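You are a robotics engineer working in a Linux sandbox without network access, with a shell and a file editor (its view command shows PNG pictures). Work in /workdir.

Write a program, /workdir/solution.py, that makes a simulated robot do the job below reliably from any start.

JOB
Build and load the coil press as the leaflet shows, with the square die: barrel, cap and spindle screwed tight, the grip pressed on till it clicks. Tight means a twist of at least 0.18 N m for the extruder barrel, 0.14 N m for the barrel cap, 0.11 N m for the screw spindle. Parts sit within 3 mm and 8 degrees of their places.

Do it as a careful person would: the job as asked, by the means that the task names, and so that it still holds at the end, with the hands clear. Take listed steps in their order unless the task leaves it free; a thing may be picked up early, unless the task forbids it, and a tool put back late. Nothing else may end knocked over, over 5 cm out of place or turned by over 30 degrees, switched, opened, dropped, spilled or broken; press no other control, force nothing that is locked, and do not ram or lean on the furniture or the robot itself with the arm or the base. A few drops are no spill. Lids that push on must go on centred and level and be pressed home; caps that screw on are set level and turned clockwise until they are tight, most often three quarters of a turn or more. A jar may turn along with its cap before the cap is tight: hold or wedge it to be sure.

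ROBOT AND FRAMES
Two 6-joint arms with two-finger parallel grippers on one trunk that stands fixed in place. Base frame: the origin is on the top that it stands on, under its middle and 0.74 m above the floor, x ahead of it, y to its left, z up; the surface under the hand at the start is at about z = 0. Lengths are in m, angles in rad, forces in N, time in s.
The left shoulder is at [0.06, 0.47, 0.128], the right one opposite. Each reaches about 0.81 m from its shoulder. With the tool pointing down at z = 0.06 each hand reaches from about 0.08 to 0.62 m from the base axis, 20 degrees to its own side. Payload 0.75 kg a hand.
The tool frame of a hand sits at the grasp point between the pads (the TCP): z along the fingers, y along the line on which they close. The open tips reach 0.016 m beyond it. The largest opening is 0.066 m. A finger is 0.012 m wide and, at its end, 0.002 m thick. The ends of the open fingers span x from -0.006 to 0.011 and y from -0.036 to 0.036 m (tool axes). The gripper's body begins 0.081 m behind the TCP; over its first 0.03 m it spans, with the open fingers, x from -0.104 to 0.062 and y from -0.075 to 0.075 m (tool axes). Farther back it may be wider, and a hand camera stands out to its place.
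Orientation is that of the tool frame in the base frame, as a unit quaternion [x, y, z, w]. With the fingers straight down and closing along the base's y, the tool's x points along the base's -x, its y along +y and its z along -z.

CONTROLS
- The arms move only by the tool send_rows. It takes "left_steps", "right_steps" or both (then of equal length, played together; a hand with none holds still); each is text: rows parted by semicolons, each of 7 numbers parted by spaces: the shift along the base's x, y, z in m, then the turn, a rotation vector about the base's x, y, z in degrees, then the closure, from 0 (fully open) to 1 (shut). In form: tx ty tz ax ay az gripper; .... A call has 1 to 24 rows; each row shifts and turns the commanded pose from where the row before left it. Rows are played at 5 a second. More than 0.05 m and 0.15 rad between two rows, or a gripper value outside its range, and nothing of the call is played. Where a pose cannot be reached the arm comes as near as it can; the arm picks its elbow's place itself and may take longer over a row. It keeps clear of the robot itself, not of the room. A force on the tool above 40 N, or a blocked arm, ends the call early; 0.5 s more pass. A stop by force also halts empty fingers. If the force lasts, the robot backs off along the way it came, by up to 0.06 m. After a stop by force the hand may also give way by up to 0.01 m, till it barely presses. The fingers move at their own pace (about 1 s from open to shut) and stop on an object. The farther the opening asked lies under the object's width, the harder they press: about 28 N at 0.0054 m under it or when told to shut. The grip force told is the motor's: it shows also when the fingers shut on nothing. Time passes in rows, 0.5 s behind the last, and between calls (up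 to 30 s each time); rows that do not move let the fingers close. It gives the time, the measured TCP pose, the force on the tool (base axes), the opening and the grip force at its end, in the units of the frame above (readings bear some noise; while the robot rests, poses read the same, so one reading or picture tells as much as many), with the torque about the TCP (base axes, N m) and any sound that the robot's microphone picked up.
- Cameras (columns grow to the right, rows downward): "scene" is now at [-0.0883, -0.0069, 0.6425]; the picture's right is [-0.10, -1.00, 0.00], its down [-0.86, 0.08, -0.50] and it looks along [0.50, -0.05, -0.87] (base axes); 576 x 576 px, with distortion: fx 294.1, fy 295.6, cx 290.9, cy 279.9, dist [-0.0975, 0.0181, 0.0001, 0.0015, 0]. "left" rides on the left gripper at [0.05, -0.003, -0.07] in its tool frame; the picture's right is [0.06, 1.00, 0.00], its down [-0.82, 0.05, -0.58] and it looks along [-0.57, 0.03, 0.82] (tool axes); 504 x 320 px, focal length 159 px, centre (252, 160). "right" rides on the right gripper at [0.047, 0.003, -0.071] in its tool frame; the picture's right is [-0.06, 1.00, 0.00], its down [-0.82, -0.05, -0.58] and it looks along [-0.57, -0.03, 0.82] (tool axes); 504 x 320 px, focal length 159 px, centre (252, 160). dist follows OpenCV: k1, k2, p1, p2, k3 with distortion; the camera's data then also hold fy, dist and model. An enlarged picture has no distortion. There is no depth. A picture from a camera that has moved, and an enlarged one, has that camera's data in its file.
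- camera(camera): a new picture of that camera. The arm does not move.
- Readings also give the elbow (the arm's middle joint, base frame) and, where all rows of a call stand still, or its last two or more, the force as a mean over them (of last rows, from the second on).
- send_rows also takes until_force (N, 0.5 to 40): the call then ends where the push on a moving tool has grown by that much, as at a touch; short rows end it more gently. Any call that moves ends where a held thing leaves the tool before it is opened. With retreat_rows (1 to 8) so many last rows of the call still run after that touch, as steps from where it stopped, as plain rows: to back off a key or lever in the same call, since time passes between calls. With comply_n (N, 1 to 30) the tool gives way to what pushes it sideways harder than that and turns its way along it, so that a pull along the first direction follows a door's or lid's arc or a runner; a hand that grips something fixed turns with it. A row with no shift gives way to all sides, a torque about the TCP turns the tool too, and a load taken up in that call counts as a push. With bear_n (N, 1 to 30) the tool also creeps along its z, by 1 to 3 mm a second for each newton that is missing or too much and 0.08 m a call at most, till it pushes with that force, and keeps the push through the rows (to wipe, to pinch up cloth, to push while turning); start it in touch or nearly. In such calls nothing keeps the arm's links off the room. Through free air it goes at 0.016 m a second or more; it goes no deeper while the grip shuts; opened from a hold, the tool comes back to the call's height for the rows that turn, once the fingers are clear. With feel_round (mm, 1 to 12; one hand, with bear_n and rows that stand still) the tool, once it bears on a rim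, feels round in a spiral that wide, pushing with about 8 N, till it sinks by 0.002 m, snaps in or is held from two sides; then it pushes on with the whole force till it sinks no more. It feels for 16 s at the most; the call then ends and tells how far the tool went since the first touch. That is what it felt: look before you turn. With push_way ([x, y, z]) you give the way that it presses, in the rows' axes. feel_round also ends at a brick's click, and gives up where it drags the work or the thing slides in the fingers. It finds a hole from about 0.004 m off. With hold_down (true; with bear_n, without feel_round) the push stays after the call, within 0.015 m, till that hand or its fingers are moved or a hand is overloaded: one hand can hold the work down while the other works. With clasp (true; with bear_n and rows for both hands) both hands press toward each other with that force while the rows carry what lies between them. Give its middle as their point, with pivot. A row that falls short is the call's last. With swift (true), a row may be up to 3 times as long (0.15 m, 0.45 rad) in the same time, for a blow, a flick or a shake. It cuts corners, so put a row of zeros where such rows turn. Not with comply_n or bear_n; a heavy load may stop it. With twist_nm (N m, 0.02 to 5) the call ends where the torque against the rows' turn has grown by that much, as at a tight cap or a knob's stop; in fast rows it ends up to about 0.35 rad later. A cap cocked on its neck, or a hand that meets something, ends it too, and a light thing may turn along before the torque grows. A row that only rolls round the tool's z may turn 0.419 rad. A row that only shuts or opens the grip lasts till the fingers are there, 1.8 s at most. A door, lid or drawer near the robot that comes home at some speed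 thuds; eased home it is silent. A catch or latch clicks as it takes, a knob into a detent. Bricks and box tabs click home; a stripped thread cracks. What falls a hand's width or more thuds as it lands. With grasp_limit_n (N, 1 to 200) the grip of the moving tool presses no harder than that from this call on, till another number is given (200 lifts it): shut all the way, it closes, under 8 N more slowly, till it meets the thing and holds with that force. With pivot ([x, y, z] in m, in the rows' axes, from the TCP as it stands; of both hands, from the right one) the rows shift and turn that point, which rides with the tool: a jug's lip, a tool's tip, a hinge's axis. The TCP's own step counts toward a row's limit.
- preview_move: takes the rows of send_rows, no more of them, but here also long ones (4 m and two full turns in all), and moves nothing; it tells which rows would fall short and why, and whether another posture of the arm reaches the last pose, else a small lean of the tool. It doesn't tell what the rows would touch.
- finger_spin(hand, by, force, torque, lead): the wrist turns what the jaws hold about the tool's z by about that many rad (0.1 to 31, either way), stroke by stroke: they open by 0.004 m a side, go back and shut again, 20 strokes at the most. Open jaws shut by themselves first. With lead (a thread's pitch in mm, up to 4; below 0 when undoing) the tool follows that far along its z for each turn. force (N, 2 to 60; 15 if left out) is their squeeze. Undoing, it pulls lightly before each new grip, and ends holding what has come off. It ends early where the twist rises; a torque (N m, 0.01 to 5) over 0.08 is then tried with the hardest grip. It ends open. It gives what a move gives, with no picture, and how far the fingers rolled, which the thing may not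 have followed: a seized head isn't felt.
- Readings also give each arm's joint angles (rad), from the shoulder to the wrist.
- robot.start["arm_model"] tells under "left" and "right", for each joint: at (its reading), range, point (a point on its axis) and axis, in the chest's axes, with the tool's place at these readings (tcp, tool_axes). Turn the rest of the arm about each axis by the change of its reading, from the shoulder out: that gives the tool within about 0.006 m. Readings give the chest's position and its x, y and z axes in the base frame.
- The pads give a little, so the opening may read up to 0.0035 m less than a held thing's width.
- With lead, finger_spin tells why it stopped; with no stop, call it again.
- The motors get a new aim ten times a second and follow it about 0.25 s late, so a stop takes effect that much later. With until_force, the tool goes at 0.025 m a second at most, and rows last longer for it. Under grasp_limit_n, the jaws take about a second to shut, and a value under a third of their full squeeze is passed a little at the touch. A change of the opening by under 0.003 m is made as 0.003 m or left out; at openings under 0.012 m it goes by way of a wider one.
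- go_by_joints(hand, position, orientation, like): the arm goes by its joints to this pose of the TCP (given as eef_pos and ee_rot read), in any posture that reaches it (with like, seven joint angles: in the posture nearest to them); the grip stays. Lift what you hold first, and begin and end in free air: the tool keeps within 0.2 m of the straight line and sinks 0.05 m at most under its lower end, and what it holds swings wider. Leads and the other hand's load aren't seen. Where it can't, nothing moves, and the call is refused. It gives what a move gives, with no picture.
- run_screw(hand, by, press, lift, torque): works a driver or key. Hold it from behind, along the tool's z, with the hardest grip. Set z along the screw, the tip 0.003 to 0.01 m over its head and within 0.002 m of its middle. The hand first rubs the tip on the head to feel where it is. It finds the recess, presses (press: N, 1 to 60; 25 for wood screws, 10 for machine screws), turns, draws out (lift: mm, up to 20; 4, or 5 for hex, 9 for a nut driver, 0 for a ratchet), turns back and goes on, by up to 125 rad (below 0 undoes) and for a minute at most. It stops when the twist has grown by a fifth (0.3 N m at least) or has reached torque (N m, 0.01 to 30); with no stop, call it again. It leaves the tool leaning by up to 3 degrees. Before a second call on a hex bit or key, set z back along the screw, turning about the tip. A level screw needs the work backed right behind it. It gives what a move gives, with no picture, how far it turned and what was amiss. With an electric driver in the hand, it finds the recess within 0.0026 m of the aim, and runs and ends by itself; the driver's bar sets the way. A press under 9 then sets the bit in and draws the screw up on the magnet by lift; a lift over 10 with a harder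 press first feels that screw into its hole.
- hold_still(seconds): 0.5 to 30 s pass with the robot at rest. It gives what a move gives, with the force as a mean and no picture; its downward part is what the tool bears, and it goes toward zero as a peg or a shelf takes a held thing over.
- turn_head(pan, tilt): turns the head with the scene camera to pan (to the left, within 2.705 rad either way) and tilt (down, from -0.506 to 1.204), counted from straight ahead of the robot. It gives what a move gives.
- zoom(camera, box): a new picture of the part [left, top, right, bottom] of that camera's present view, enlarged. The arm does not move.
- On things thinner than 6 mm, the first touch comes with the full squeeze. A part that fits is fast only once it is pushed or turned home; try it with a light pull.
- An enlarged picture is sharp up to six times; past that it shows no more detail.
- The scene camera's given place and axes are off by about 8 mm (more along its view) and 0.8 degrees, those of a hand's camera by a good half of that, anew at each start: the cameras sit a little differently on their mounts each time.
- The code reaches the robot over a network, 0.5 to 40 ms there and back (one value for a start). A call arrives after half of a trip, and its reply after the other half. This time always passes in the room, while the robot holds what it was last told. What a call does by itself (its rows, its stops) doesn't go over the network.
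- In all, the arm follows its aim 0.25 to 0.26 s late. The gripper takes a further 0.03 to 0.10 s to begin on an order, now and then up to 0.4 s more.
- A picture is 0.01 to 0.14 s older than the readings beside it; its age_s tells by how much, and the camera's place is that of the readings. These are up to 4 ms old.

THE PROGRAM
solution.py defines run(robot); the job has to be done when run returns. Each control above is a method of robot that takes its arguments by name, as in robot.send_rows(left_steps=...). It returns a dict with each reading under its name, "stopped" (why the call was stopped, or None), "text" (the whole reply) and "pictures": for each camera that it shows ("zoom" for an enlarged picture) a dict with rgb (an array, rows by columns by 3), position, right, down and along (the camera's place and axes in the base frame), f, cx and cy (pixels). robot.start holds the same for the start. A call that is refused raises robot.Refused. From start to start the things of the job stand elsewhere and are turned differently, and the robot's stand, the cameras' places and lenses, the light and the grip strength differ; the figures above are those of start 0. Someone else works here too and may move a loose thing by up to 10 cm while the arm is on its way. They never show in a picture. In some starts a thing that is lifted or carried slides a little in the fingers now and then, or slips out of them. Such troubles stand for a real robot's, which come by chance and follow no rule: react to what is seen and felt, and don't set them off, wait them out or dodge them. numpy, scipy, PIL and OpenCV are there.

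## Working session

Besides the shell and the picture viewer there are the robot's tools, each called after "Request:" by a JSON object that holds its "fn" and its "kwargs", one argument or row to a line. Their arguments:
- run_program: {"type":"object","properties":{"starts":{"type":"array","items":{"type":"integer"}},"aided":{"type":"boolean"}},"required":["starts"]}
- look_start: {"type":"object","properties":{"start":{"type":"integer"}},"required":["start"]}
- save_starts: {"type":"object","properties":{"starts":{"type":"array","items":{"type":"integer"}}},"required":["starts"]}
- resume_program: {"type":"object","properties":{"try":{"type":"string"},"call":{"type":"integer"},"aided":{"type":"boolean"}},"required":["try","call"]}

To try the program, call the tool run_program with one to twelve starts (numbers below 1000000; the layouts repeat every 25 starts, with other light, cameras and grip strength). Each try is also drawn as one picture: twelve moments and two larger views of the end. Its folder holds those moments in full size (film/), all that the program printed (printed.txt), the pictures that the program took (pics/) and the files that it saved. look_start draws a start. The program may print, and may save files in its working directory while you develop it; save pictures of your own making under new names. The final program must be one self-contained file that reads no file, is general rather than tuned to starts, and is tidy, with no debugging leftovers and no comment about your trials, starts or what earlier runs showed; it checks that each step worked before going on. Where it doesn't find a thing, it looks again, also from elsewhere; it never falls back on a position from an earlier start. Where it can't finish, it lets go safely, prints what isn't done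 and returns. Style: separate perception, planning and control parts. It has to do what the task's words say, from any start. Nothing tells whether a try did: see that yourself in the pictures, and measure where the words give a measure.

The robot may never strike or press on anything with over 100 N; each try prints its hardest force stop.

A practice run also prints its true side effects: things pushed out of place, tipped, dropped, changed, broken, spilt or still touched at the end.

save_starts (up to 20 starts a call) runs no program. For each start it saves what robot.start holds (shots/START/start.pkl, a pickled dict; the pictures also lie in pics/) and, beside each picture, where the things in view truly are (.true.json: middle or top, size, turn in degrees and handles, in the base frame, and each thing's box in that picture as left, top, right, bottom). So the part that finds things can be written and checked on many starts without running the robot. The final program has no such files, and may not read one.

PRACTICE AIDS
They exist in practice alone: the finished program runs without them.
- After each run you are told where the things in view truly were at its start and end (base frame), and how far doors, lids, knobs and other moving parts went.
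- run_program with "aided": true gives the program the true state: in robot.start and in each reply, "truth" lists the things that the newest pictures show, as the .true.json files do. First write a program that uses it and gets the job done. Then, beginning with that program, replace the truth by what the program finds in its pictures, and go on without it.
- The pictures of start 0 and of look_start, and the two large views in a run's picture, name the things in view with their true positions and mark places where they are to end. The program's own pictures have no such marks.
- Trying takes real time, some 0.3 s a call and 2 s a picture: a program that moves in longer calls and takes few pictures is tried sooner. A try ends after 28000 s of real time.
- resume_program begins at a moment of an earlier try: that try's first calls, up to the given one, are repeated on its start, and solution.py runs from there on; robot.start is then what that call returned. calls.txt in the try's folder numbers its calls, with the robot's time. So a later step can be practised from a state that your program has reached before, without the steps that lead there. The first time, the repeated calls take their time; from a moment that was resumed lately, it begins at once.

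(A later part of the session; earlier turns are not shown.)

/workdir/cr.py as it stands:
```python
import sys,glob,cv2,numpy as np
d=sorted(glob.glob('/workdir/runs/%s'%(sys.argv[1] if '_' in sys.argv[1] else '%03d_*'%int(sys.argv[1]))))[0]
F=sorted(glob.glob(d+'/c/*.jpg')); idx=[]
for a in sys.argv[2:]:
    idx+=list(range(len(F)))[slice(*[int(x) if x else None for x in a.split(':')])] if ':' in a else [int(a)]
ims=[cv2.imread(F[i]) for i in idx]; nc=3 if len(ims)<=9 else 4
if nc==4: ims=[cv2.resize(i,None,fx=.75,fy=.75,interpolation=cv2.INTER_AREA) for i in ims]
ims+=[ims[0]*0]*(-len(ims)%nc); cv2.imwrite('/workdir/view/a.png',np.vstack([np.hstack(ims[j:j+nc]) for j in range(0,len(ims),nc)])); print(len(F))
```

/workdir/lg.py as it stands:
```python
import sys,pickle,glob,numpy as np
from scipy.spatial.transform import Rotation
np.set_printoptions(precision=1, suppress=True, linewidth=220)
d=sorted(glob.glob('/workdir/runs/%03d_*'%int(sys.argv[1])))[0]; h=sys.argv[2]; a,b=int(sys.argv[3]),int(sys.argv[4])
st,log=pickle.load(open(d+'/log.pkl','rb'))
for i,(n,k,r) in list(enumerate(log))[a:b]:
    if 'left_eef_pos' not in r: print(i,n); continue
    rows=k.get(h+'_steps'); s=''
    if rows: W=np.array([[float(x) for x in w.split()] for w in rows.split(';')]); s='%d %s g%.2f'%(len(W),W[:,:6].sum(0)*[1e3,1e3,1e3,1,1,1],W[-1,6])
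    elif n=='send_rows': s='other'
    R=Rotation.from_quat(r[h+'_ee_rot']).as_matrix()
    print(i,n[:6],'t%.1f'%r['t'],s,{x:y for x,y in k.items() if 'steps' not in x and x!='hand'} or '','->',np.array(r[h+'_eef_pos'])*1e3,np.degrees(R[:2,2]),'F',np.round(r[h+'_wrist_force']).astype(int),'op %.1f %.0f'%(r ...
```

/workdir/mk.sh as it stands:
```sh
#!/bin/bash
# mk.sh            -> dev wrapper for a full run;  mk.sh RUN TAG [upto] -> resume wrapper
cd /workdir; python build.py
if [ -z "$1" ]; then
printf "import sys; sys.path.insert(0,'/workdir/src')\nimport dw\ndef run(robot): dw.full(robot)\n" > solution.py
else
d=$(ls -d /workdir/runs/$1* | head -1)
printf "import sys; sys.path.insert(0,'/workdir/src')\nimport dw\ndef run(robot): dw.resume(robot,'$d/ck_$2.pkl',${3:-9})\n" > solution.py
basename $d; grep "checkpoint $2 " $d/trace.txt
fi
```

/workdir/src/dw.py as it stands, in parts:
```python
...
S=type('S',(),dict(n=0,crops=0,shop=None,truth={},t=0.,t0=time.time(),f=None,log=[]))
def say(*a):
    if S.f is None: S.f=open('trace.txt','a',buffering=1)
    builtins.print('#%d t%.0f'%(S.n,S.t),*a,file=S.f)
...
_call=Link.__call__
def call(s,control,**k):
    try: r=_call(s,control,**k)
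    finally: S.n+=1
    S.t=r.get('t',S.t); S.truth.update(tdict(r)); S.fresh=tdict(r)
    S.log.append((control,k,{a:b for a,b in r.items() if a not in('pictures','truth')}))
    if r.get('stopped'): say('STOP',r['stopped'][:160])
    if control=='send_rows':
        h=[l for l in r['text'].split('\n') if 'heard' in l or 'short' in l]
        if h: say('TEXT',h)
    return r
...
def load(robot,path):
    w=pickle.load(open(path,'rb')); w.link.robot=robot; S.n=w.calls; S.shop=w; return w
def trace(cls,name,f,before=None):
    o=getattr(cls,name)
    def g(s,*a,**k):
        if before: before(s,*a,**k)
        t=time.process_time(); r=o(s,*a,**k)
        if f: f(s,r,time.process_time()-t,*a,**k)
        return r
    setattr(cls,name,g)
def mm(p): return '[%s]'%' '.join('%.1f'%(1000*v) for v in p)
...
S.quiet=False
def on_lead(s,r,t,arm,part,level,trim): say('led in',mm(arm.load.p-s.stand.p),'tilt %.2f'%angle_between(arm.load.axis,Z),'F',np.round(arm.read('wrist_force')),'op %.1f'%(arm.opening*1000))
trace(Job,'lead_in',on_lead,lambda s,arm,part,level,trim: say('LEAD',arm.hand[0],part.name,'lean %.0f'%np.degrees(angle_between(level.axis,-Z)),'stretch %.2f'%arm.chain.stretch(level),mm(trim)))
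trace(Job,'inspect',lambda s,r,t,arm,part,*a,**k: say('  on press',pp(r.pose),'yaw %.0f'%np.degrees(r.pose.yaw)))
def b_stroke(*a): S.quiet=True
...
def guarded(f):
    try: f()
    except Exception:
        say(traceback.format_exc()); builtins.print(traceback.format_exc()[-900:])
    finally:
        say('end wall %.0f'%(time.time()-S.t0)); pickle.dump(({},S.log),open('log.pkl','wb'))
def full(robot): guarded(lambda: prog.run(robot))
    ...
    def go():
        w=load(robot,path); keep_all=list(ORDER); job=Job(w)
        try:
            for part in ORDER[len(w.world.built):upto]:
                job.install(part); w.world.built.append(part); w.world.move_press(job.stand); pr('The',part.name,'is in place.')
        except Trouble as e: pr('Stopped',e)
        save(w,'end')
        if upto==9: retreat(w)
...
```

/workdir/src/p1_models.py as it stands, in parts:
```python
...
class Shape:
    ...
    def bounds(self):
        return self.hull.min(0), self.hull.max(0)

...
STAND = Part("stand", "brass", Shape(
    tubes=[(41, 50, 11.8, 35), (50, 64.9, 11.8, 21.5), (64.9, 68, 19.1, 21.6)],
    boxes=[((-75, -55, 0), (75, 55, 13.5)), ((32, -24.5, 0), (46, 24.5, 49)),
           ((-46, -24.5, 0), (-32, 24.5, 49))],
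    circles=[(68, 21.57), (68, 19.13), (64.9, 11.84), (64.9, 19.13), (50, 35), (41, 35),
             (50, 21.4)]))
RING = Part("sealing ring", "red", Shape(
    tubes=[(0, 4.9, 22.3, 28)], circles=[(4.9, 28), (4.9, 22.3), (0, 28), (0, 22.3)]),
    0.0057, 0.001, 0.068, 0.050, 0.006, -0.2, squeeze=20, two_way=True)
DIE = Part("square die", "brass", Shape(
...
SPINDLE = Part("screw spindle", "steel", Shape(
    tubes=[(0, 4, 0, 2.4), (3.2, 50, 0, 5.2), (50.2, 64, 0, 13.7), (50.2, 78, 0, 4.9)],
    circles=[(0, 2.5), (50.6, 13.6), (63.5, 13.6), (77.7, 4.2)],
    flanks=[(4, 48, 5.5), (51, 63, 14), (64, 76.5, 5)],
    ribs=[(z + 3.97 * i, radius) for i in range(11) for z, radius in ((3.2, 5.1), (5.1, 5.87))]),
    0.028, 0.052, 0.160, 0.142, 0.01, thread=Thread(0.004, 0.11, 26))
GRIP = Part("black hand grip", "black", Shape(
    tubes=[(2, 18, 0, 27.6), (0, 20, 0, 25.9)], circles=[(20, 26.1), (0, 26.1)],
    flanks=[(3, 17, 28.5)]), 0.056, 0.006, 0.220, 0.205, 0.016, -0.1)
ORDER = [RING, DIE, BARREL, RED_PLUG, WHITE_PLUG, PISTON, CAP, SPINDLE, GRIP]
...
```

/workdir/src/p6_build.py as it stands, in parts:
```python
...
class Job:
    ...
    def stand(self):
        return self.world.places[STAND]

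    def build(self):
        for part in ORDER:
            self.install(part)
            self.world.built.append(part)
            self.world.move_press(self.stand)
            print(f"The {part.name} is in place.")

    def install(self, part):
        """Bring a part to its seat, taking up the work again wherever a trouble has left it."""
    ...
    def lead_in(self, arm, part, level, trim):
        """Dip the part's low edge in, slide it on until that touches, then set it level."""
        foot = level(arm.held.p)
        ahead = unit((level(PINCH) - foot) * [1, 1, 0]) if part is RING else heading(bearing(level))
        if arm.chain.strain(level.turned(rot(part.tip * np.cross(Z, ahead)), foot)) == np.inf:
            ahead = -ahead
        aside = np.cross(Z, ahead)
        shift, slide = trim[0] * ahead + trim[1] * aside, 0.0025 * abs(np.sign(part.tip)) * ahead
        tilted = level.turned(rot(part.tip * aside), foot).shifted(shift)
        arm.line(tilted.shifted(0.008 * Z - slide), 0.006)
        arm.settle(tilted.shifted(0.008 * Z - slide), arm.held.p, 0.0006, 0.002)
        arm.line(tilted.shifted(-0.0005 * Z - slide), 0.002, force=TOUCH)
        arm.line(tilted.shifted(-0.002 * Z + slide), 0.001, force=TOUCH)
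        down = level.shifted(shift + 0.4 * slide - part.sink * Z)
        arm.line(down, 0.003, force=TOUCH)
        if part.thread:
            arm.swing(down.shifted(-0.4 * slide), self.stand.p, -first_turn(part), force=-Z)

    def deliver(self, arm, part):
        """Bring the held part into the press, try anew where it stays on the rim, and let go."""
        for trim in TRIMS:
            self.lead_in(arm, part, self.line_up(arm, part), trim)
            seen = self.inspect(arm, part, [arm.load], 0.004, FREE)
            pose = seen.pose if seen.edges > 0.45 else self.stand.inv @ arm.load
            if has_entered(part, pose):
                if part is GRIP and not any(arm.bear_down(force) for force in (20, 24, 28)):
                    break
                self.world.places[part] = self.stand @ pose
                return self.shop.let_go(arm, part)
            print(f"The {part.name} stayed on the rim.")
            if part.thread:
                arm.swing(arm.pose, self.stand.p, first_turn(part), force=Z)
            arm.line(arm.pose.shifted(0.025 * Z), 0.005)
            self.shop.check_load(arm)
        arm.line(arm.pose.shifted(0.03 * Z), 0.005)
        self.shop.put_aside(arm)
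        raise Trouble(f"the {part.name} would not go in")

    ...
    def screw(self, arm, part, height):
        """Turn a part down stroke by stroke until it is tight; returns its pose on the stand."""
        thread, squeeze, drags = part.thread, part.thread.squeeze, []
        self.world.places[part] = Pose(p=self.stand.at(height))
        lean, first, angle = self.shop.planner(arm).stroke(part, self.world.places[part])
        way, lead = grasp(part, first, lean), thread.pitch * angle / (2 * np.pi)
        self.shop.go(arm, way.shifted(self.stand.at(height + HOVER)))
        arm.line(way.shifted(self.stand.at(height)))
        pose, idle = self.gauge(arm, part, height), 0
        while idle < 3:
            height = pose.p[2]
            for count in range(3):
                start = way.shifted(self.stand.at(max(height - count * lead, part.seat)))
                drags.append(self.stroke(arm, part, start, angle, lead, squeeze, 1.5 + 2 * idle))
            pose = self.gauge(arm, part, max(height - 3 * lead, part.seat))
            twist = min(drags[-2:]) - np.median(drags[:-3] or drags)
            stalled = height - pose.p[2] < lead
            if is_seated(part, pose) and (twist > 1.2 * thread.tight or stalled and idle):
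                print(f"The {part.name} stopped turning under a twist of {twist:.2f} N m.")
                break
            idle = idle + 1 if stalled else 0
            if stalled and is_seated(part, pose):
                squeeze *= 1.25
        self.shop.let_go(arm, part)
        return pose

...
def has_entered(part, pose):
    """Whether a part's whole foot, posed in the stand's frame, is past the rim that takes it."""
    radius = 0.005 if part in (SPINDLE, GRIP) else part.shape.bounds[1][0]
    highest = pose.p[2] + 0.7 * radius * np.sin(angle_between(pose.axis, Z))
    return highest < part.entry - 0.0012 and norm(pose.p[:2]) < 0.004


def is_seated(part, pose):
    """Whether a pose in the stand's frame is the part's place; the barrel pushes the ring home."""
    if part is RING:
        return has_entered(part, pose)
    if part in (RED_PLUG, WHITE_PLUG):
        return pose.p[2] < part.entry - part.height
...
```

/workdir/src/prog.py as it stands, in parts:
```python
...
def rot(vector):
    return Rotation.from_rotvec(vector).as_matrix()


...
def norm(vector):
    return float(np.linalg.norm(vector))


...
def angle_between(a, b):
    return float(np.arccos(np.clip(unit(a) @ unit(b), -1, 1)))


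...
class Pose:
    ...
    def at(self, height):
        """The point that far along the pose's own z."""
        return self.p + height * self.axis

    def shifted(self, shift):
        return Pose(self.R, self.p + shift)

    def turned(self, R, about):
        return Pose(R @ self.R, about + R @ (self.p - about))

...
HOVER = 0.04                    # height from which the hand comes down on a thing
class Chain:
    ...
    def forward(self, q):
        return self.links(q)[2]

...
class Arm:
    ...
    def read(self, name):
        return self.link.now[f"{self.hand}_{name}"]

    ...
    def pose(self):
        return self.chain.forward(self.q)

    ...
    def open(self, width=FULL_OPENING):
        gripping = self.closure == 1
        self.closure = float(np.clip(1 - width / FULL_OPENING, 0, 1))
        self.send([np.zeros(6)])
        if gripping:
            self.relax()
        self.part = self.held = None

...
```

```bash
cd /workdir && cut -c1-190 runs/046_start0/trace.txt | head -120
```

```text
#18 t20   place ware board [512.8 -78.9 0.0](-0.00 -0.00 1.00) yaw 90
#18 t20   place leaflet [211.3 -20.5 -0.5](0.01 0.00 1.00) yaw 91
#18 t20   place stand [536.2 -77.3 8.8](0.00 0.00 1.00) yaw 90
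#18 t20   place extruder piston [577.9 116.3 11.3](0.01 0.00 1.00) yaw -0
#18 t20   place barrel cap [400.4 -43.4 8.9](0.01 -0.00 1.00) yaw 0
#18 t20   place wooden block [441.9 203.5 9.5](-0.01 -0.01 1.00) yaw -0
#18 t20   place sealing ring [492.7 -346.3 19.0](0.00 0.00 1.00) yaw -0
#18 t20   place strap die [581.6 -226.5 18.6](0.03 -0.01 1.00) yaw 0
#18 t20   place terracotta clay plug [379.7 51.4 2.3](-0.53 -0.02 0.85) yaw -0
#18 t20   place black hand grip [550.5 260.3 15.4](0.00 0.42 0.91) yaw -0
#18 t20   place square die [580.8 -295.8 19.0](0.02 -0.01 1.00) yaw 0
#18 t20   place white clay plug [346.4 118.0 11.9](1.00 0.05 0.03) yaw 1
#18 t20   place extruder barrel [456.4 -242.9 -12.6](-0.28 -0.31 0.91) yaw -2
#18 t20   place screw spindle [482.5 264.6 7.5](-0.85 0.50 0.15) yaw 45
#18 t20   place round die [579.9 -365.4 19.6](0.01 -0.01 1.00) yaw 0
#18 t20 survey 26.3s
#21 t58  c0 l stand [532.4 -69.7 9.8](0.05 0.03 1.00) e0.60 c0.72 s0.49 d [-2.1 8.6 0.9] 0.3s
#24 t68  c1 l stand [535.1 -73.1 9.4](0.01 0.00 1.00) e0.66 c0.74 s0.53 d [0.5 1.6 0.4] 0.4s
#26 t74  c2 l stand [535.9 -74.9 10.5](-0.00 0.00 1.00) e0.66 c0.73 s0.53 d [0.7 0.3 0.5] 0.6s
#29 t85  c3 l stand [534.7 -74.6 10.4](0.00 -0.00 1.00) e0.71 c0.74 s0.55 d [-0.3 0.2 0.0] 0.5s
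#33 t98  c4 l stand [535.8 -74.6 10.8](0.00 -0.00 1.00) e0.69 c0.75 s0.56 d [0.5 0.5 0.2] 0.5s
#36 t109  c5 l stand [534.6 -75.5 11.2](0.00 -0.00 1.00) e0.67 c0.72 s0.51 d [-0.7 -0.3 -0.1] 0.5s
#38 t114  c6 l stand [535.7 -76.2 13.1](-0.00 0.00 1.00) e0.67 c0.70 s0.52 d [0.2 -0.6 1.1] 0.5s
#38 t114 calibrated left [ 0.85  0.21 -0.37 -2.91 -0.5  -0.97] [2.1 -3.6 -4.8]
#43 t132  c7 r stand [530.2 -73.4 9.7](-0.02 0.02 1.00) e0.74 c0.77 s0.61 d [-6.8 4.5 0.8] 0.4s
#47 t148  c8 r stand [535.5 -79.8 9.4](-0.01 0.02 1.00) e0.75 c0.76 s0.61 d [1.1 -1.3 0.6] 0.5s
#50 t156  c9 r stand [533.4 -78.7 7.9](0.01 0.01 1.00) e0.82 c0.71 s0.63 d [-1.2 -1.3 -0.6] 0.6s
#52 t161  c10 r stand [532.0 -81.2 3.7](0.03 0.02 1.00) e0.79 c0.69 s0.60 d [-1.5 -3.0 -4.5] 0.5s
#54 t166  c11 r stand [533.2 -77.1 12.0](0.00 -0.00 1.00) e0.72 c0.75 s0.58 d [0.1 1.1 0.5] 0.5s
#57 t176  c12 r stand [535.4 -78.4 11.3](-0.01 0.01 1.00) e0.75 c0.75 s0.60 d [0.8 -0.7 0.1] 0.4s
#59 t179  c13 r stand [534.7 -78.2 10.7](0.00 0.01 1.00) e0.81 c0.75 s0.65 d [-0.3 -0.9 -0.5] 0.6s
#59 t179 calibrated right [-1.2   0.16 -0.39  2.39  0.06 -0.18] [1.1 -0.4 -2.9]
#59 t179 checkpoint setup call 59
#59 t179 checkpoint 0 call 59
#59 t179 ===== sealing ring wall 107
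#59 t179   delivery l cost inf 0.1s
#59 t179   delivery r cost 0.6 0.3s
#62 t186  c14 r sealing ring [493.1 -346.7 17.6](-0.01 0.00 1.00) e0.88 c0.98 s0.86 d [0.3 -0.4 -1.5] 0.3s mid-stand [-43.2 -269.4 11.2] TRUE mid-stand [-40.0 -270.0 11.0] y90 t0
#62 t186   delivery r cost 0.6 0.3s
#62 t186 PICK r sealing ring cost 0.6 lean 32 tool [ 0.26  0.46 -0.85] -> [536.2 -77.3 76.8](0.00 0.00 1.00)
#65 t192  c15 r sealing ring [494.2 -348.6 18.1](0.00 0.01 1.00) e0.93 c1.00 s0.94 d [1.1 -1.8 0.5] 0.3s mid-stand [-42.0 -271.2 11.7] TRUE mid-stand [-40.0 -270.0 11.0] y90 t0
#68 t196 shut 20 op 5.2 F 17
#70 t198  c16 r sealing ring [493.9 -350.3 57.6](0.05 -0.01 1.00) e0.90 c1.00 s0.64 d [-0.8 -0.4 0.4] 0.4s mid-stand [-42.2 -273.0 51.2] TRUE mid-stand [-40.0 -272.0 50.0] y91 t3
#70 t198 held [6.7 24.9 15.7](-0.54 -0.04 -0.84) op 0.0052
#70 t198 picked held [6.7 24.9 15.7](-0.54 -0.04 -0.84) op 0.0052
#73 t205  c17 r stand [534.7 -77.9 8.0](0.00 0.00 1.00) e0.79 c1.00 s0.76 d [-1.3 -0.4 -0.8] 0.4s
#75 t208  c18 r sealing ring [535.6 -80.6 94.0](0.00 -0.00 1.00) e0.89 c1.00 s0.63 d [-0.1 -0.0 -0.0] 0.4s mid-stand [0.5 -2.9 88.4] TRUE mid-stand [0.0 -3.0 88.0] y70 t0
#75 t208 held [6.7 24.9 15.7](-0.54 -0.05 -0.84) op 0.0052
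#75 t208 LEAD r sealing ring lean 33 stretch 0.86 [0.0 0.0]
#80 t217 led in [0.8 -0.1 69.7] tilt 0.01 F [-3. -2. 10.] op 5.2
#81 t217  c19 r sealing ring [535.8 -77.7 78.1](0.01 -0.02 1.00) e0.89 c1.00 s0.63 d [0.1 0.0 0.5] 0.6s mid-stand [0.8 -0.1 72.6] TRUE mid-stand [0.0 0.0 72.0] y70 t2
#81 t217   on press [-0.0 -0.8 70.1](-0.02 -0.01 1.00) yaw -110
#81 t217 >> The sealing ring stayed on the rim.
#83 t219  c20 r sealing ring [535.3 -79.1 97.5](0.02 -0.02 1.00) e0.89 c1.00 s0.63 d [0.0 0.1 0.5] 0.4s mid-stand [0.3 -1.5 91.9] TRUE mid-stand [0.0 -2.0 92.0] y70 t2
#83 t219 held [6.4 25.0 15.3](-0.55 -0.07 -0.83) op 0.0052
#85 t222  c21 r stand [534.8 -77.8 7.7](0.00 0.00 1.00) e0.80 c1.00 s0.77 d [-0.1 0.0 -0.3] 0.4s
#87 t225  c22 r sealing ring [536.2 -78.9 95.1](0.01 -0.00 1.00) e0.89 c1.00 s0.63 d [-0.1 -0.1 0.0] 0.5s mid-stand [1.1 -1.4 89.8] TRUE mid-stand [1.0 -2.0 89.0] y70 t0
#87 t225 held [6.5 25.0 15.2](-0.55 -0.07 -0.83) op 0.0052
#87 t225 LEAD r sealing ring lean 34 stretch 0.86 [2.0 0.0]
#100 t244 led in [2.7 -0.7 69.8] tilt 0.01 F [-1.  1.  4.] op 5.2
#101 t244  c23 r sealing ring [537.7 -78.3 77.5](-0.00 -0.01 1.00) e0.88 c1.00 s0.63 d [-0.0 -0.0 0.0] 0.6s mid-stand [2.6 -0.7 72.2] TRUE mid-stand [2.0 -1.0 71.0] y70 t1
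#101 t244   on press [-0.7 -2.6 69.8](-0.01 0.00 1.00) yaw -110
#101 t244 >> The sealing ring stayed on the rim.
#103 t246  c24 r sealing ring [539.6 -77.5 103.1](-0.00 -0.01 1.00) e0.89 c1.00 s0.63 d [-0.0 0.0 0.0] 0.4s mid-stand [4.5 0.1 97.8] TRUE mid-stand [4.0 0.0 97.0] y70 t1
#103 t246 held [6.5 25.0 15.2](-0.55 -0.07 -0.83) op 0.0052
#105 t249  c25 r stand [534.9 -77.7 7.9](0.00 0.00 1.00) e0.81 c1.00 s0.77 d [-0.0 0.0 0.2] 0.4s
#107 t252  c26 r sealing ring [537.1 -77.0 96.5](0.00 -0.00 1.00) e0.90 c1.00 s0.63 d [-0.0 -0.1 0.0] 0.4s mid-stand [1.9 0.5 91.1] TRUE mid-stand [2.0 0.0 90.0] y70 t0
#107 t252 held [6.5 25.0 15.1](-0.55 -0.07 -0.83) op 0.0052
#107 t252 LEAD r sealing ring lean 34 stretch 0.86 [-2.0 0.0]
#120 t270 led in [2.8 2.1 72.0] tilt 0.03 F [-6. -4.  2.] op 5.2
#121 t270  c27 r sealing ring [537.9 -75.4 80.7](0.00 -0.03 1.00) e0.90 c1.00 s0.62 d [-0.0 0.0 0.8] 0.6s mid-stand [2.7 2.0 75.2] TRUE mid-stand [2.0 2.0 74.0] y70 t2
#121 t270   on press [2.1 -2.7 72.8](-0.03 -0.00 1.00) yaw -110
#121 t270 >> The sealing ring stayed on the rim.
#123 t273  c28 r sealing ring [540.3 -75.4 106.9](-0.01 -0.03 1.00) e0.89 c1.00 s0.62 d [-0.0 0.0 0.7] 0.3s mid-stand [5.1 2.0 101.5] TRUE mid-stand [5.0 2.0 101.0] y71 t2
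#123 t273 held [6.1 25.0 14.5](-0.55 -0.11 -0.83) op 0.0052
#125 t276  c29 r stand [534.7 -77.9 7.6](0.00 0.00 1.00) e0.79 c1.00 s0.75 d [-0.3 -0.3 -0.3] 0.4s
#127 t279  c30 r sealing ring [538.1 -78.3 95.5](0.00 0.00 1.00) e0.88 c1.00 s0.61 d [-0.1 -0.0 -0.0] 0.4s mid-stand [3.1 -0.6 90.3] TRUE mid-stand [3.0 -1.0 89.0] y70 t0
#127 t279 held [6.2 25.0 14.5](-0.56 -0.11 -0.82) op 0.0052
#127 t279 LEAD r sealing ring lean 34 stretch 0.86 [0.0 1.3]
#135 t292 led in [1.4 1.7 69.7] tilt 0.01 F [-5. -4.  6.] op 5.2
#136 t292  c31 r sealing ring [536.4 -76.1 77.4](-0.00 -0.00 1.00) e0.89 c1.00 s0.62 d [0.0 -0.0 0.1] 0.6s mid-stand [1.3 1.6 72.3] TRUE mid-stand [1.0 2.0 71.0] y70 t1
#136 t292   on press [1.6 -1.4 69.8](-0.00 0.00 1.00) yaw -110
#136 t292 >> The sealing ring stayed on the rim.
#138 t295  c32 r sealing ring [537.7 -77.0 102.9](-0.00 -0.00 1.00) e0.88 c1.00 s0.61 d [-0.0 0.0 0.1] 0.4s mid-stand [2.7 0.7 97.8] TRUE mid-stand [3.0 0.0 97.0] y70 t1
#138 t295 held [6.1 25.1 14.4](-0.56 -0.11 -0.82) op 0.0052
#140 t298  c33 r stand [534.7 -77.5 7.8](0.00 0.00 1.00) e0.79 c1.00 s0.76 d [-0.2 0.3 0.2] 0.4s
#142 t301  c34 r sealing ring [536.9 -80.1 95.0](0.01 0.00 1.00) e0.89 c1.00 s0.61 d [-0.1 -0.1 -0.0] 0.3s mid-stand [1.9 -2.8 89.7] TRUE mid-stand [1.0 -3.0 89.0] y70 t0
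#142 t301 held [6.2 25.0 14.4](-0.56 -0.11 -0.82) op 0.0052
#142 t301 LEAD r sealing ring lean 35 stretch 0.85 [0.0 -1.3]
#154 t318 led in [0.9 -0.5 69.8] tilt 0.02 F [-2. -1.  6.] op 5.2
#155 t318  c35 r sealing ring [535.8 -78.0 77.4](-0.02 -0.00 1.00) e0.88 c1.00 s0.61 d [-0.0 -0.0 -0.2] 0.6s mid-stand [0.8 -0.6 72.0] TRUE mid-stand [0.0 0.0 71.0] y70 t1
#155 t318   on press [-0.6 -0.8 69.6](-0.00 0.02 1.00) yaw -110
#155 t318 >> The sealing ring stayed on the rim.
#157 t320  c36 r sealing ring [538.2 -78.1 101.0](-0.02 -0.01 1.00) e0.89 c1.00 s0.62 d [-0.0 -0.0 -0.2] 0.3s mid-stand [3.2 -0.7 95.7] TRUE mid-stand [3.0 -1.0 95.0] y70 t1
#157 t320 held [6.4 25.1 14.5](-0.56 -0.10 -0.82) op 0.0052
#158 t322   ferry right 0.4 s cost 1.2
#158 t322 LAY r sealing ring [421.2 -378.4 12.0](0.00 0.00 1.00)
#161 t330  c37 r sealing ring [422.8 -378.5 63.8](-0.01 0.00 1.00) e0.86 c1.00 s0.62 d [-0.1 0.1 -0.2] 0.4s mid-stand [-112.2 -301.1 58.5] TRUE mid-stand [-109.0 -303.0 57.0] y-5 t1
#161 t330 held [6.6 25.1 14.6](-0.57 -0.10 -0.82) op 0.0052
#165 t336 >> Trouble: the sealing ring would not go in.
#165 t336   delivery l cost inf 0.1s
#165 t336   delivery r cost 0.7 0.2s
#168 t342  c38 r sealing ring [421.7 -378.6 9.7](-0.01 -0.00 1.00) e0.92 c0.96 s0.89 d [1.1 -0.4 -0.4] 0.2s mid-stand [-113.3 -301.2 4.4] TRUE mid-stand [-111.0 -302.0 3.0] y-5 t0
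#168 t342   delivery r cost 0.6 0.3s
#168 t342 PICK r sealing ring cost 0.6 lean 32 tool [-0.37  0.37 -0.85] -> [535.0 -77.4 75.8](0.00 0.00 1.00)
#172 t352  c39 r sealing ring [423.5 -379.0 9.4](-0.01 0.01 1.00) e0.95 c1.00 s0.95 d [1.7 -0.3 -0.3] 0.2s mid-stand [-111.6 -301.6 4.1] TRUE mid-stand [-111.0 -302.0 3.0] y-5 t0
#175 t356 shut 20 op 3.7 F 28
#177 t357  c40 r sealing ring [426.2 -380.4 47.4](-0.02 0.02 1.00) e0.90 c1.00 s0.70 d [-0.1 -1.5 -0.4] 0.3s mid-stand [-108.8 -303.0 42.1] TRUE mid-stand [-108.0 -304.0 41.0] y0 t1
#177 t357 held [9.0 24.6 16.6](-0.55 0.00 -0.84) op 0.0037
#177 t357 picked held [9.0 24.6 16.6](-0.55 0.00 -0.84) op 0.0037
#180 t367  c41 r stand [534.9 -77.7 7.9](0.01 0.00 1.00) e0.80 c1.00 s0.77 d [0.1 -0.3 0.1] 0.4s
#182 t369  c42 r sealing ring [533.1 -76.1 94.4](0.00 0.01 1.00) e0.89 c1.00 s0.69 d [-0.3 -0.3 -0.3] 0.3s mid-stand [-2.2 1.5 89.0] TRUE mid-stand [-3.0 1.0 88.0] y-95 t0
#182 t369 held [9.5 24.6 16.5](-0.55 0.01 -0.83) op 0.0037
#182 t369 LEAD r sealing ring lean 33 stretch 0.86 [0.0 0.0]
#189 t382 led in [1.8 -0.0 69.1] tilt 0.01 F [-17. -12.  -3.] op 3.7
#190 t382  c43 r sealing ring [536.9 -77.7 77.0](-0.01 -0.01 1.00) e0.88 c1.00 s0.69 d [-0.1 -0.1 -0.0] 0.5s mid-stand [1.7 -0.2 71.5] TRUE mid-stand [1.0 0.0 71.0] y-95 t1
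#190 t382   on press [-0.2 -1.7 69.1](-0.01 0.01 1.00) yaw 175
#190 t382 >> The sealing ring stayed on the rim.
#192 t384  c44 r sealing ring [536.7 -77.6 100.9](-0.01 -0.01 1.00) e0.90 c1.00 s0.70 d [-0.1 -0.1 -0.1] 0.3s mid-stand [1.5 -0.1 95.4] TRUE mid-stand [1.0 0.0 95.0] y-95 t1
#192 t384 held [9.7 24.5 16.5](-0.56 0.02 -0.83) op 0.0037
```

```bash
cd /workdir && cut -c1-190 runs/046_start0/trace.txt | awk -F'[# ]' '$2>=313 && $2<=414'
```

```text
#313 t563  c71 r sealing ring [537.2 -78.1 81.6](0.01 -0.05 1.00) e0.89 c1.00 s0.62 d [0.4 0.2 1.0] 0.6s mid-stand [1.9 -0.6 76.3] TRUE mid-stand [2.0 0.0 75.0] y-147 t3
#313 t563   on press [-0.5 -1.9 73.8](-0.05 -0.01 1.00) yaw 175
#313 t563 >> The sealing ring stayed on the rim.
#315 t565  c72 r sealing ring [536.6 -77.9 107.7](0.01 -0.05 1.00) e0.88 c1.00 s0.61 d [0.4 0.3 0.9] 0.4s mid-stand [1.4 -0.5 102.4] TRUE mid-stand [1.0 -1.0 102.0] y-147 t3
#315 t565 held [5.7 25.0 15.6](-0.53 -0.10 -0.84) op 0.0048
#317 t567  c73 r stand [535.1 -77.4 8.1](0.00 0.00 1.00) e0.79 c1.00 s0.67 d [-0.1 0.3 0.3] 0.4s
#319 t569  c74 r sealing ring [533.9 -77.8 100.3](-0.01 -0.01 1.00) e0.89 c1.00 s0.62 d [-0.0 -0.0 -0.0] 0.3s mid-stand [-1.4 -0.6 94.7] TRUE mid-stand [-2.0 -1.0 94.0] y-147 t1
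#319 t569 held [5.8 25.0 15.6](-0.53 -0.10 -0.84) op 0.0048
#319 t569 LEAD r sealing ring lean 32 stretch 0.87 [-2.0 0.0]
#327 t582 led in [1.1 -0.7 66.4] tilt 0.01 F [12. 11.  4.] op 4.4
#328 t582  c75 r sealing ring [536.6 -78.5 71.4](-0.09 0.08 0.99) e0.80 c1.00 s0.61 d [0.1 -0.3 -3.2] 0.6s mid-stand [1.1 -1.1 65.7] TRUE mid-stand [1.0 -1.0 66.0] y-147 t7
#328 t582   on press [-1.2 -1.3 63.3](0.08 0.09 0.99) yaw 175
#334 t594  c76 r sealing ring [535.7 -77.8 59.7](-0.00 -0.00 1.00) e0.80 c1.00 s0.73 d [0.5 -0.6 1.6] 0.4s mid-stand [0.5 -0.6 54.1] TRUE mid-stand [0.0 -2.0 53.0] y-150 t0
#334 t594   on press [-0.6 -0.5 51.6](-0.00 0.00 1.00) yaw 0
#334 t594 >> The sealing ring is in place.
#334 t594 checkpoint 1 call 334
#334 t594 ===== square die wall 426
#334 t594   delivery l cost inf 0.0s
#334 t594   delivery r cost 0.6 0.1s
#338 t606  c77 r square die [584.5 -297.9 14.7](-0.00 -0.00 1.00) e0.80 c1.00 s0.81 d [3.6 -2.0 -4.3] 0.3s mid-stand [49.2 -220.7 11.1] TRUE mid-stand [50.0 -220.0 11.0] y90 t0
#338 t606   delivery r cost 0.6 0.1s
#338 t606 PICK r square die cost 0.6 lean 32 tool [ 0.38  0.37 -0.85] -> [535.2 -77.2 76.1](0.00 0.00 1.00)
#341 t610  c78 r square die [584.1 -299.2 15.6](0.00 0.01 1.00) e0.81 c1.00 s0.81 d [-0.4 -1.3 0.9] 0.2s mid-stand [48.8 -221.9 12.0] TRUE mid-stand [50.0 -220.0 11.0] y90 t0
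#344 t614 shut 200 op 35.9 F 28
#346 t615  c79 r square die [583.8 -299.3 48.8](0.02 0.01 1.00) e0.80 c1.00 s0.75 d [-0.7 0.5 0.2] 0.2s mid-stand [48.6 -222.0 45.2] TRUE mid-stand [50.0 -220.0 43.0] y90 t1
#346 t615 held [8.6 -0.2 19.9](-0.54 0.00 -0.84) op 0.0359
#346 t615 picked held [8.6 -0.2 19.9](-0.54 0.00 -0.84) op 0.0359
#348 t620  c80 r stand [535.5 -77.7 8.6](0.00 0.00 1.00) e0.79 c1.00 s0.63 d [0.3 -0.4 0.5] 0.4s
#350 t623  c81 r square die [533.0 -78.1 98.5](0.00 0.00 1.00) e0.81 c1.00 s0.74 d [0.0 -0.0 -0.0] 0.2s mid-stand [-2.7 -0.6 94.4] TRUE mid-stand [-3.0 0.0 95.0] y90 t0
#350 t623 held [8.7 -0.3 19.9](-0.54 0.00 -0.84) op 0.0359
#350 t623 LEAD r square die lean 32 stretch 0.87 [0.0 0.0]
#354 t630 led in [0.9 0.0 64.9] tilt 0.01 F [9. 8. 6.] op 35.9
#355 t630  c82 r square die [536.3 -77.5 73.5](-0.01 -0.01 1.00) e0.73 c1.00 s0.64 d [-0.2 -0.0 0.1] 0.4s mid-stand [0.7 -0.0 69.5] TRUE mid-stand [0.0 0.0 70.0] y90 t1
#355 t630   on press [0.0 -0.7 65.0](-0.01 0.01 1.00) yaw -91
#361 t643  c83 r square die [536.0 -76.2 74.6](-0.00 -0.01 1.00) e0.67 c1.00 s0.66 d [0.3 1.3 1.0] 0.2s mid-stand [0.3 1.3 70.5] TRUE mid-stand [0.0 0.0 70.0] y90 t0
#361 t643   on press [1.3 -0.3 66.0](-0.01 0.00 1.00) yaw 2
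#361 t643 >> The square die is in place.
#361 t643 checkpoint 2 call 361
#361 t643 ===== extruder barrel wall 455
#361 t643   delivery l cost inf 0.0s
#361 t643   delivery r cost 1.4 0.3s
#365 t652  c84 r ruder barrel [435.3 -200.9 38.3](0.54 -0.84 -0.09) e0.80 c0.98 s0.81 d [17.7 16.7 3.5] 0.4s mid-stand [-74.9 -163.3 25.6] TRUE mid-stand [-73.0 -164.0 25.0] y30 t95
#365 t652   delivery r cost 1.8 0.2s
#365 t652 PICK r extruder barrel cost 1.8 lean 56 tool [-0.34  0.53 -0.78] -> [535.7 -77.5 76.6](0.00 0.00 1.00)
#368 t658  c85 r ruder barrel [436.9 -200.7 38.7](0.53 -0.84 -0.09) e0.76 c1.00 s0.79 d [1.2 -0.1 0.4] 0.2s mid-stand [-73.6 -163.3 25.9] TRUE mid-stand [-73.0 -164.0 25.0] y30 t95
#371 t662 shut 200 op 41.4 F 28
#373 t664  c86 r ruder barrel [435.4 -202.1 74.2](0.53 -0.84 -0.09) e0.77 c1.00 s0.60 d [-0.7 -0.3 -0.1] 0.2s mid-stand [-75.2 -164.8 61.4] TRUE mid-stand [-74.0 -166.0 60.0] y31 t95
#373 t664 held [44.6 -0.3 37.9](-0.83 0.00 -0.56) op 0.0414
#373 t664 picked held [44.6 -0.3 37.9](-0.83 0.00 -0.56) op 0.0414
#376 t673  c87 r stand [536.7 -78.9 8.1](-0.00 0.00 1.00) e0.80 c1.00 s0.44 d [1.0 -1.3 -0.5] 0.3s
#378 t676  c88 r ruder barrel [536.7 -78.4 94.9](-0.00 -0.00 1.00) e0.79 c1.00 s0.62 d [-0.1 -0.1 -0.0] 0.2s mid-stand [-0.0 0.4 134.3] TRUE mid-stand [0.0 1.0 134.0] y179 t1
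#378 t676 held [44.6 -0.4 37.9](-0.83 0.00 -0.56) op 0.0414
#378 t676 LEAD r extruder barrel lean 56 stretch 0.78 [0.0 0.0]
#385 t690 led in [-3.3 2.2 61.0] tilt 0.01 F [-10. -16.  -1.] op 41.4
#386 t690  c89 r ruder barrel [532.2 -76.8 68.7](0.01 0.00 1.00) e0.85 c1.00 s0.67 d [-0.3 -0.0 -0.4] 0.3s mid-stand [-3.9 1.9 108.1] TRUE mid-stand [0.0 0.0 110.0] y121 t0
#386 t690   on press [1.9 4.5 60.6](0.00 -0.01 1.00) yaw -90
#386 t690 >> The extruder barrel stayed on the rim.
#389 t695  c90 r ruder barrel [531.4 -81.7 98.1](0.01 0.00 1.00) e0.80 c1.00 s0.64 d [-0.1 -0.2 -0.9] 0.2s mid-stand [-4.9 -2.8 137.5] TRUE mid-stand [0.0 -1.0 138.0] y179 t1
#389 t695 held [45.9 -0.1 37.5](-0.84 -0.00 -0.55) op 0.0414
#391 t698  c91 r stand [532.9 -80.6 7.4](0.00 0.00 1.00) e0.80 c1.00 s0.41 d [-3.7 -1.7 -0.7] 0.4s
#393 t701  c92 r ruder barrel [532.2 -79.3 93.5](0.00 0.00 1.00) e0.81 c1.00 s0.64 d [-0.0 -0.0 0.0] 0.2s mid-stand [-0.8 1.2 133.6] TRUE mid-stand [0.0 2.0 133.0] y179 t1
#393 t701 held [45.9 -0.1 37.5](-0.84 -0.00 -0.55) op 0.0414
#393 t701 LEAD r extruder barrel lean 57 stretch 0.77 [2.0 0.0]
#404 t718 led in [-2.6 2.2 61.7] tilt 0.01 F [-13. -16.  -1.] op 41.4
#405 t718  c93 r ruder barrel [529.4 -78.8 69.0](0.01 0.00 1.00) e0.84 c1.00 s0.67 d [-0.4 -0.0 -0.1] 0.3s mid-stand [-3.0 1.7 109.1] TRUE mid-stand [0.0 0.0 110.0] y121 t0
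#405 t718   on press [1.6 3.6 61.6](0.00 -0.01 1.00) yaw -89
#411 t728  c94 r ruder barrel [531.9 -76.9 71.7](-0.00 -0.01 1.00) e0.67 c1.00 s0.62 d [-1.2 3.2 9.8] 0.5s mid-stand [-1.2 3.2 111.8] TRUE mid-stand [0.0 0.0 110.0] y121 t0
#411 t728   on press [3.5 1.2 64.3](-0.01 0.00 1.00) yaw 0
#411 t728 >> Trouble: the right arm has no free way.
#414 t738  c95 r ruder barrel [532.1 -77.1 71.8](-0.00 -0.01 1.00) e0.65 c1.00 s0.61 d [-1.0 3.0 9.9] 0.4s mid-stand [-1.0 3.0 111.9] TRUE mid-stand [0.0 0.0 110.0] y121 t0
#414 t738   on press [3.4 0.9 64.4](-0.01 0.00 1.00) yaw 0
#414 t738 >> Trouble: the right arm has no free way.
```

```bash
cd /workdir && python lg.py 46 right 377 390 | cut -c1-170; python lg.py 46 right 393 408 | cut -c1-170; python cr.py 46 19 75 76 82 83 89 93 94 87
```

```text
377 zoom
378 send_r t677.8 5 [ -9.8 -11.6  -0.3   7.4  -4.7   1. ] g1.00  -> [518.  -85.1 134. ] [25.9 43.4] F [13 10 -5] op 41.4 28 
379 send_r t678.8 2 [-1.9  0.3  5.5  0.4 -0.3  0.4] g1.00  -> [516.4 -84.5 136.6] [25.6 43.9] F [13 10 -8] op 41.4 28 
380 send_r t679.7 2 [-0.6 -0.4  2.6  0.   0.  -0. ] g1.00  -> [515.8 -85.  140. ] [25.6 43.9] F [12  9 -8] op 41.4 28 
381 send_r t681.4 6 [ -0.2   1.4 -28.6  -1.2   1.2  -0.3] g1.00  -> [513.9 -86.2 135.3] [26.1 43.8] F [5 1 2] op 41.4 27 
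382 send_r t684.2 11 [ 5.6  6.2  4.6  0.5 -0.6 -0. ] g1.00  -> [516.4 -82.1 137.2] [26.3 43.9] F [-11  -8   1] op 41.4 28 
383 send_r t686.5 9 [ 3.9  4.9 -6.2 -6.9  4.  -0.3] g1.00  -> [522.3 -77.2 131.9] [24.5 40.2] F [-14  -9  -1] op 41.4 27 
384 send_r t689.6 12 [ -0.7   5.8   5.1   2.9  -1.1 -57.7] g1.00  -> [519.9 -67.7 134.4] [48.4  1.2] F [-10 -16  -1] op 41.4 28 
385 zoom
386 send_r t693.1 12 [ -1.2 -10.2   0.4  -3.   -0.1  57.1] g1.00  -> [518.4 -80.  131.9] [24.6 40.3] F [-12  -6  -1] op 41.4 28 
387 send_r t694.8 6 [-3.4 -1.7 47.   1.1 -1.6  0.2] g1.00  -> [518.3 -79.8 156.2] [24.6 40.1] F [  1   1 -10] op 41.4 28 
388 zoom
389 send_r t697.9 10 [ 47.  -57.3 -21.4  -1.    0.9  -0.4] g1.00  -> [ 561.6 -137.7  161.5] [25.  40.5] F [-15  -6  -1] op 41.4 28 
393 send_r t702.6 5 [ -8.1 -10.8   1.2   7.7  -4.8   0.9] g1.00  -> [514.1 -84.6 137.8] [26.8 43.7] F [14 10 -5] op 41.4 28 
394 send_r t703.5 2 [-1.4  0.1  1.5  0.1  0.2  0.2] g1.00  -> [513.3 -85.2 137.6] [26.3 44.1] F [10  9 -7] op 41.4 28 
395 send_r t704.5 2 [-0.2  0.4  2.3  0.5  0.1 -0.1] g1.00  -> [513.  -85.7 137.9] [26.4 44. ] F [11  9 -9] op 41.4 28 
396 send_r t705.4 2 [-0.1  0.8  1.4  0.1 -0.7  0.4] g1.00  -> [512.4 -85.4 138.3] [26.2 44.1] F [10  7 -7] op 41.4 28 
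397 send_r t706.3 2 [ 0.5  0.4  1.4  0.4 -0.3 -0. ] g1.00  -> [513.5 -84.9 140.3] [26.5 44.3] F [11  8 -6] op 41.4 28 
398 send_r t707.2 2 [-0.8 -0.1 -1.1 -0.2  0.4  0.1] g1.00  -> [513.5 -84.9 140.6] [26.5 44.3] F [15  9 -7] op 41.4 28 
399 send_r t708.2 2 [-0.6 -0.  -0.7 -0.3 -0.   0.2] g1.00  -> [513.  -85.1 140.2] [26.4 44.3] F [12  8 -7] op 41.4 28 
400 send_r t709.9 6 [ -0.7   1.8 -28.3  -1.6   1.6  -0.2] g1.00  -> [511.5 -84.5 137.7] [26.5 44.2] F [0 0 3] op 41.4 28 
401 send_r t712.6 11 [ 5.6  6.2  4.6  0.5 -0.6 -0. ] g1.00  -> [514.7 -80.4 136.9] [26.5 44.2] F [-12 -11   3] op 41.4 28 
402 send_r t715.0 9 [ 4.   5.  -6.1 -6.9  4.  -0.3] g1.00  -> [518.9 -75.2 133.6] [24.7 40.7] F [-14  -9   2] op 41.4 28 
403 send_r t718.2 12 [  0.5   4.1   5.1   2.9  -1.1 -57.7] g1.00  -> [517.2 -69.5 135.2] [48.8  1.5] F [-13 -16  -1] op 41.4 27 
404 zoom
405 send_r t719.5 1 [0. 0. 0. 0. 0. 0.] g0.15  -> [518.6 -69.3 137.3] [48.9  1.1] F [ -9 -15   0] op 56.2 0 
406 send_r t721.0 5 [-9.2 -0.3 64.3  2.  -1.5 -0.2] g0.15  -> [514.1 -67.8 174.7] [48.9  1. ] F [ 0  0 -9] op 56.2 0 
407 send_r t721.9 1 [0. 0. 0. 0. 0. 0.] g0.00  -> [513.9 -66.8 176.8] [49.  1.] F [ 4  4 -6] op 65.9 0 
104
```

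View /workdir/view/a.png

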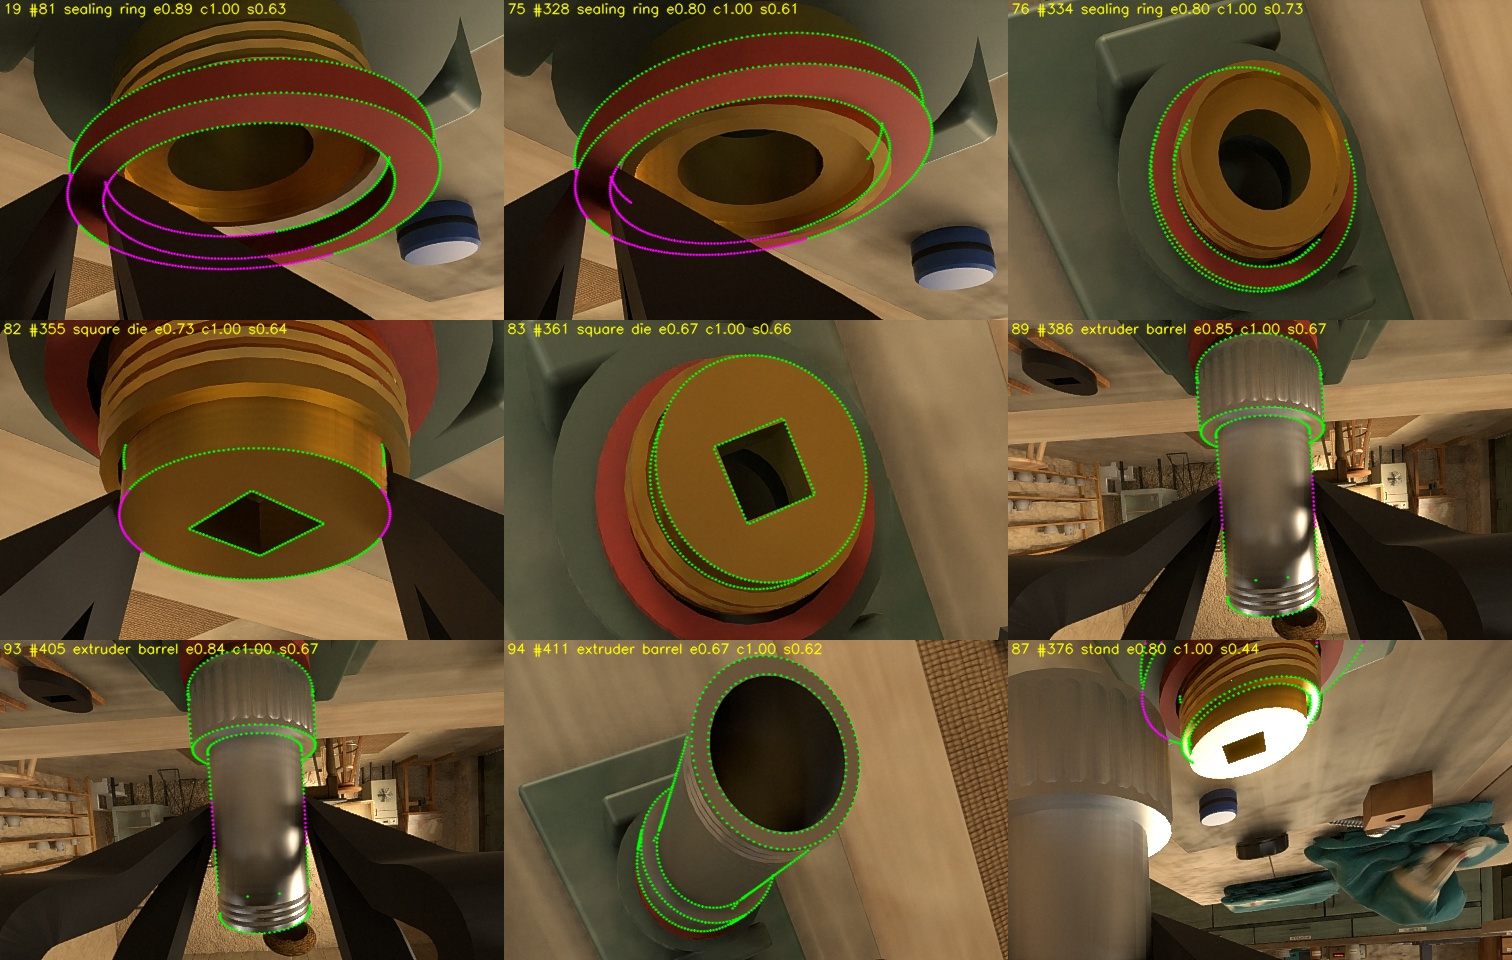

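```bash
cd /workdir && python - <<'EOF'
import re
def sub(f,a,b,n=1):
    s=open(f).read(); assert s.count(a)>=1,(f,a); open(f,'w').write(s.replace(a,b) if n==0 else s.replace(a,b,n))
f='src/p6_build.py'
sub(f,"""        for part in ORDER:
            self.install(part)""","""        for part in ORDER:
            self.install(part)""")
sub(f,"""        down = level.shifted(shift + 0.4 * slide - part.sink * Z)
""","""        if part is RING:    # the finger inside it meets the boss, so it is let go a little aslant
            level = level.turned(rot(0.55 * part.tip * aside), foot).shifted(0.3 * slide)
        down = level.shifted(shift + 0.4 * slide - part.sink * Z)
""")
sub(f,"""        self.shop.go(arm, way.shifted(self.stand.at(height + HOVER)))""",
"""        self.shop.go(arm, way.shifted(self.stand.at(height + part.height - part.hold + 0.02)))""")
sub(f,"""    radius = 0.005 if part in (SPINDLE, GRIP) else part.shape.bounds[1][0]
    highest = pose.p[2] + 0.7 * radius * np.sin(angle_between(pose.axis, Z))
    return highest < part.entry - 0.0012 and norm(pose.p[:2]) < 0.004
""","""    radius = 0.005 if part in (SPINDLE, GRIP) else part.shape.bounds[1][0]
    highest = pose.p[2] + 0.7 * radius * np.sin(angle_between(pose.axis, Z))
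    return highest < part.entry - 0.0012 and norm(pose.p[:2]) < 0.008


def is_hooked(pose):
    \"\"\"Whether the held ring, posed in the stand's frame, hangs round the boss with its far side.\"\"\"
    lowest = pose.p[2] - 0.023 * np.sin(angle_between(pose.axis, Z))
    return lowest < RING.entry - 0.001 and norm(pose.p[:2]) < 0.003
""")
sub(f,"            if has_entered(part, pose):\n                if part is GRIP","            if is_hooked(pose) if part is RING else has_entered(part, pose):\n                if part is GRIP")
sub('src/p1_models.py',"0.0057, 0.001, 0.068, 0.050, 0.006, -0.2","0.0057, 0.001, 0.068, 0.050, 0.004, -0.2")
f='src/dw.py'
sub(f,"""    try: r=_call(s,control,**k)
    finally: S.n+=1
""","""    w=time.time()
    try: r=_call(s,control,**k)
    finally: S.n+=1
    S.wall[control]=S.wall.get(control,np.zeros(3))+[1,time.time()-w,sum(v.count(';')+1 for a,v in k.items() if 'steps' in a)]
""")
sub(f,"t=0.,t0","wall={},t=0.,t0")
sub(f,"say('end wall %.0f'%(time.time()-S.t0))","say('end wall %.0f cpu %.0f'%(time.time()-S.t0,time.process_time()),S.wall)")
sub(f,"def on_lead(","""def on_follow(s,r,t,path,*a,**k):
    if S.lead and s.part:
        st=S.shop.world.places[STAND]; say('    foot',mm(s.load.p-st.p),'aim',mm((s.chain.forward(path[-1])@s.held).p-st.p),'tilt %.2f'%angle_between(s.load.axis,Z),'F',np.round(s.read('wrist_force')).astype(int))
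S.lead=False
trace(Arm,'follow',on_follow)
def on_lead(""")
sub(f,"trace(Job,'inspect'","trace(Job,'lead_in',lambda *a: setattr(S,'lead',False),lambda *a: setattr(S,'lead',True))\ntrace(Job,'inspect'")
EOF
cat > ed.py <<'EOF'
def sub(f,a,b):
    f='/workdir/src/'+f; s=open(f).read(); assert s.count(a)==1,(f,s.count(a),a); open(f,'w').write(s.replace(a,b))
EOF
./mk.sh
```

```text
(no output)
```

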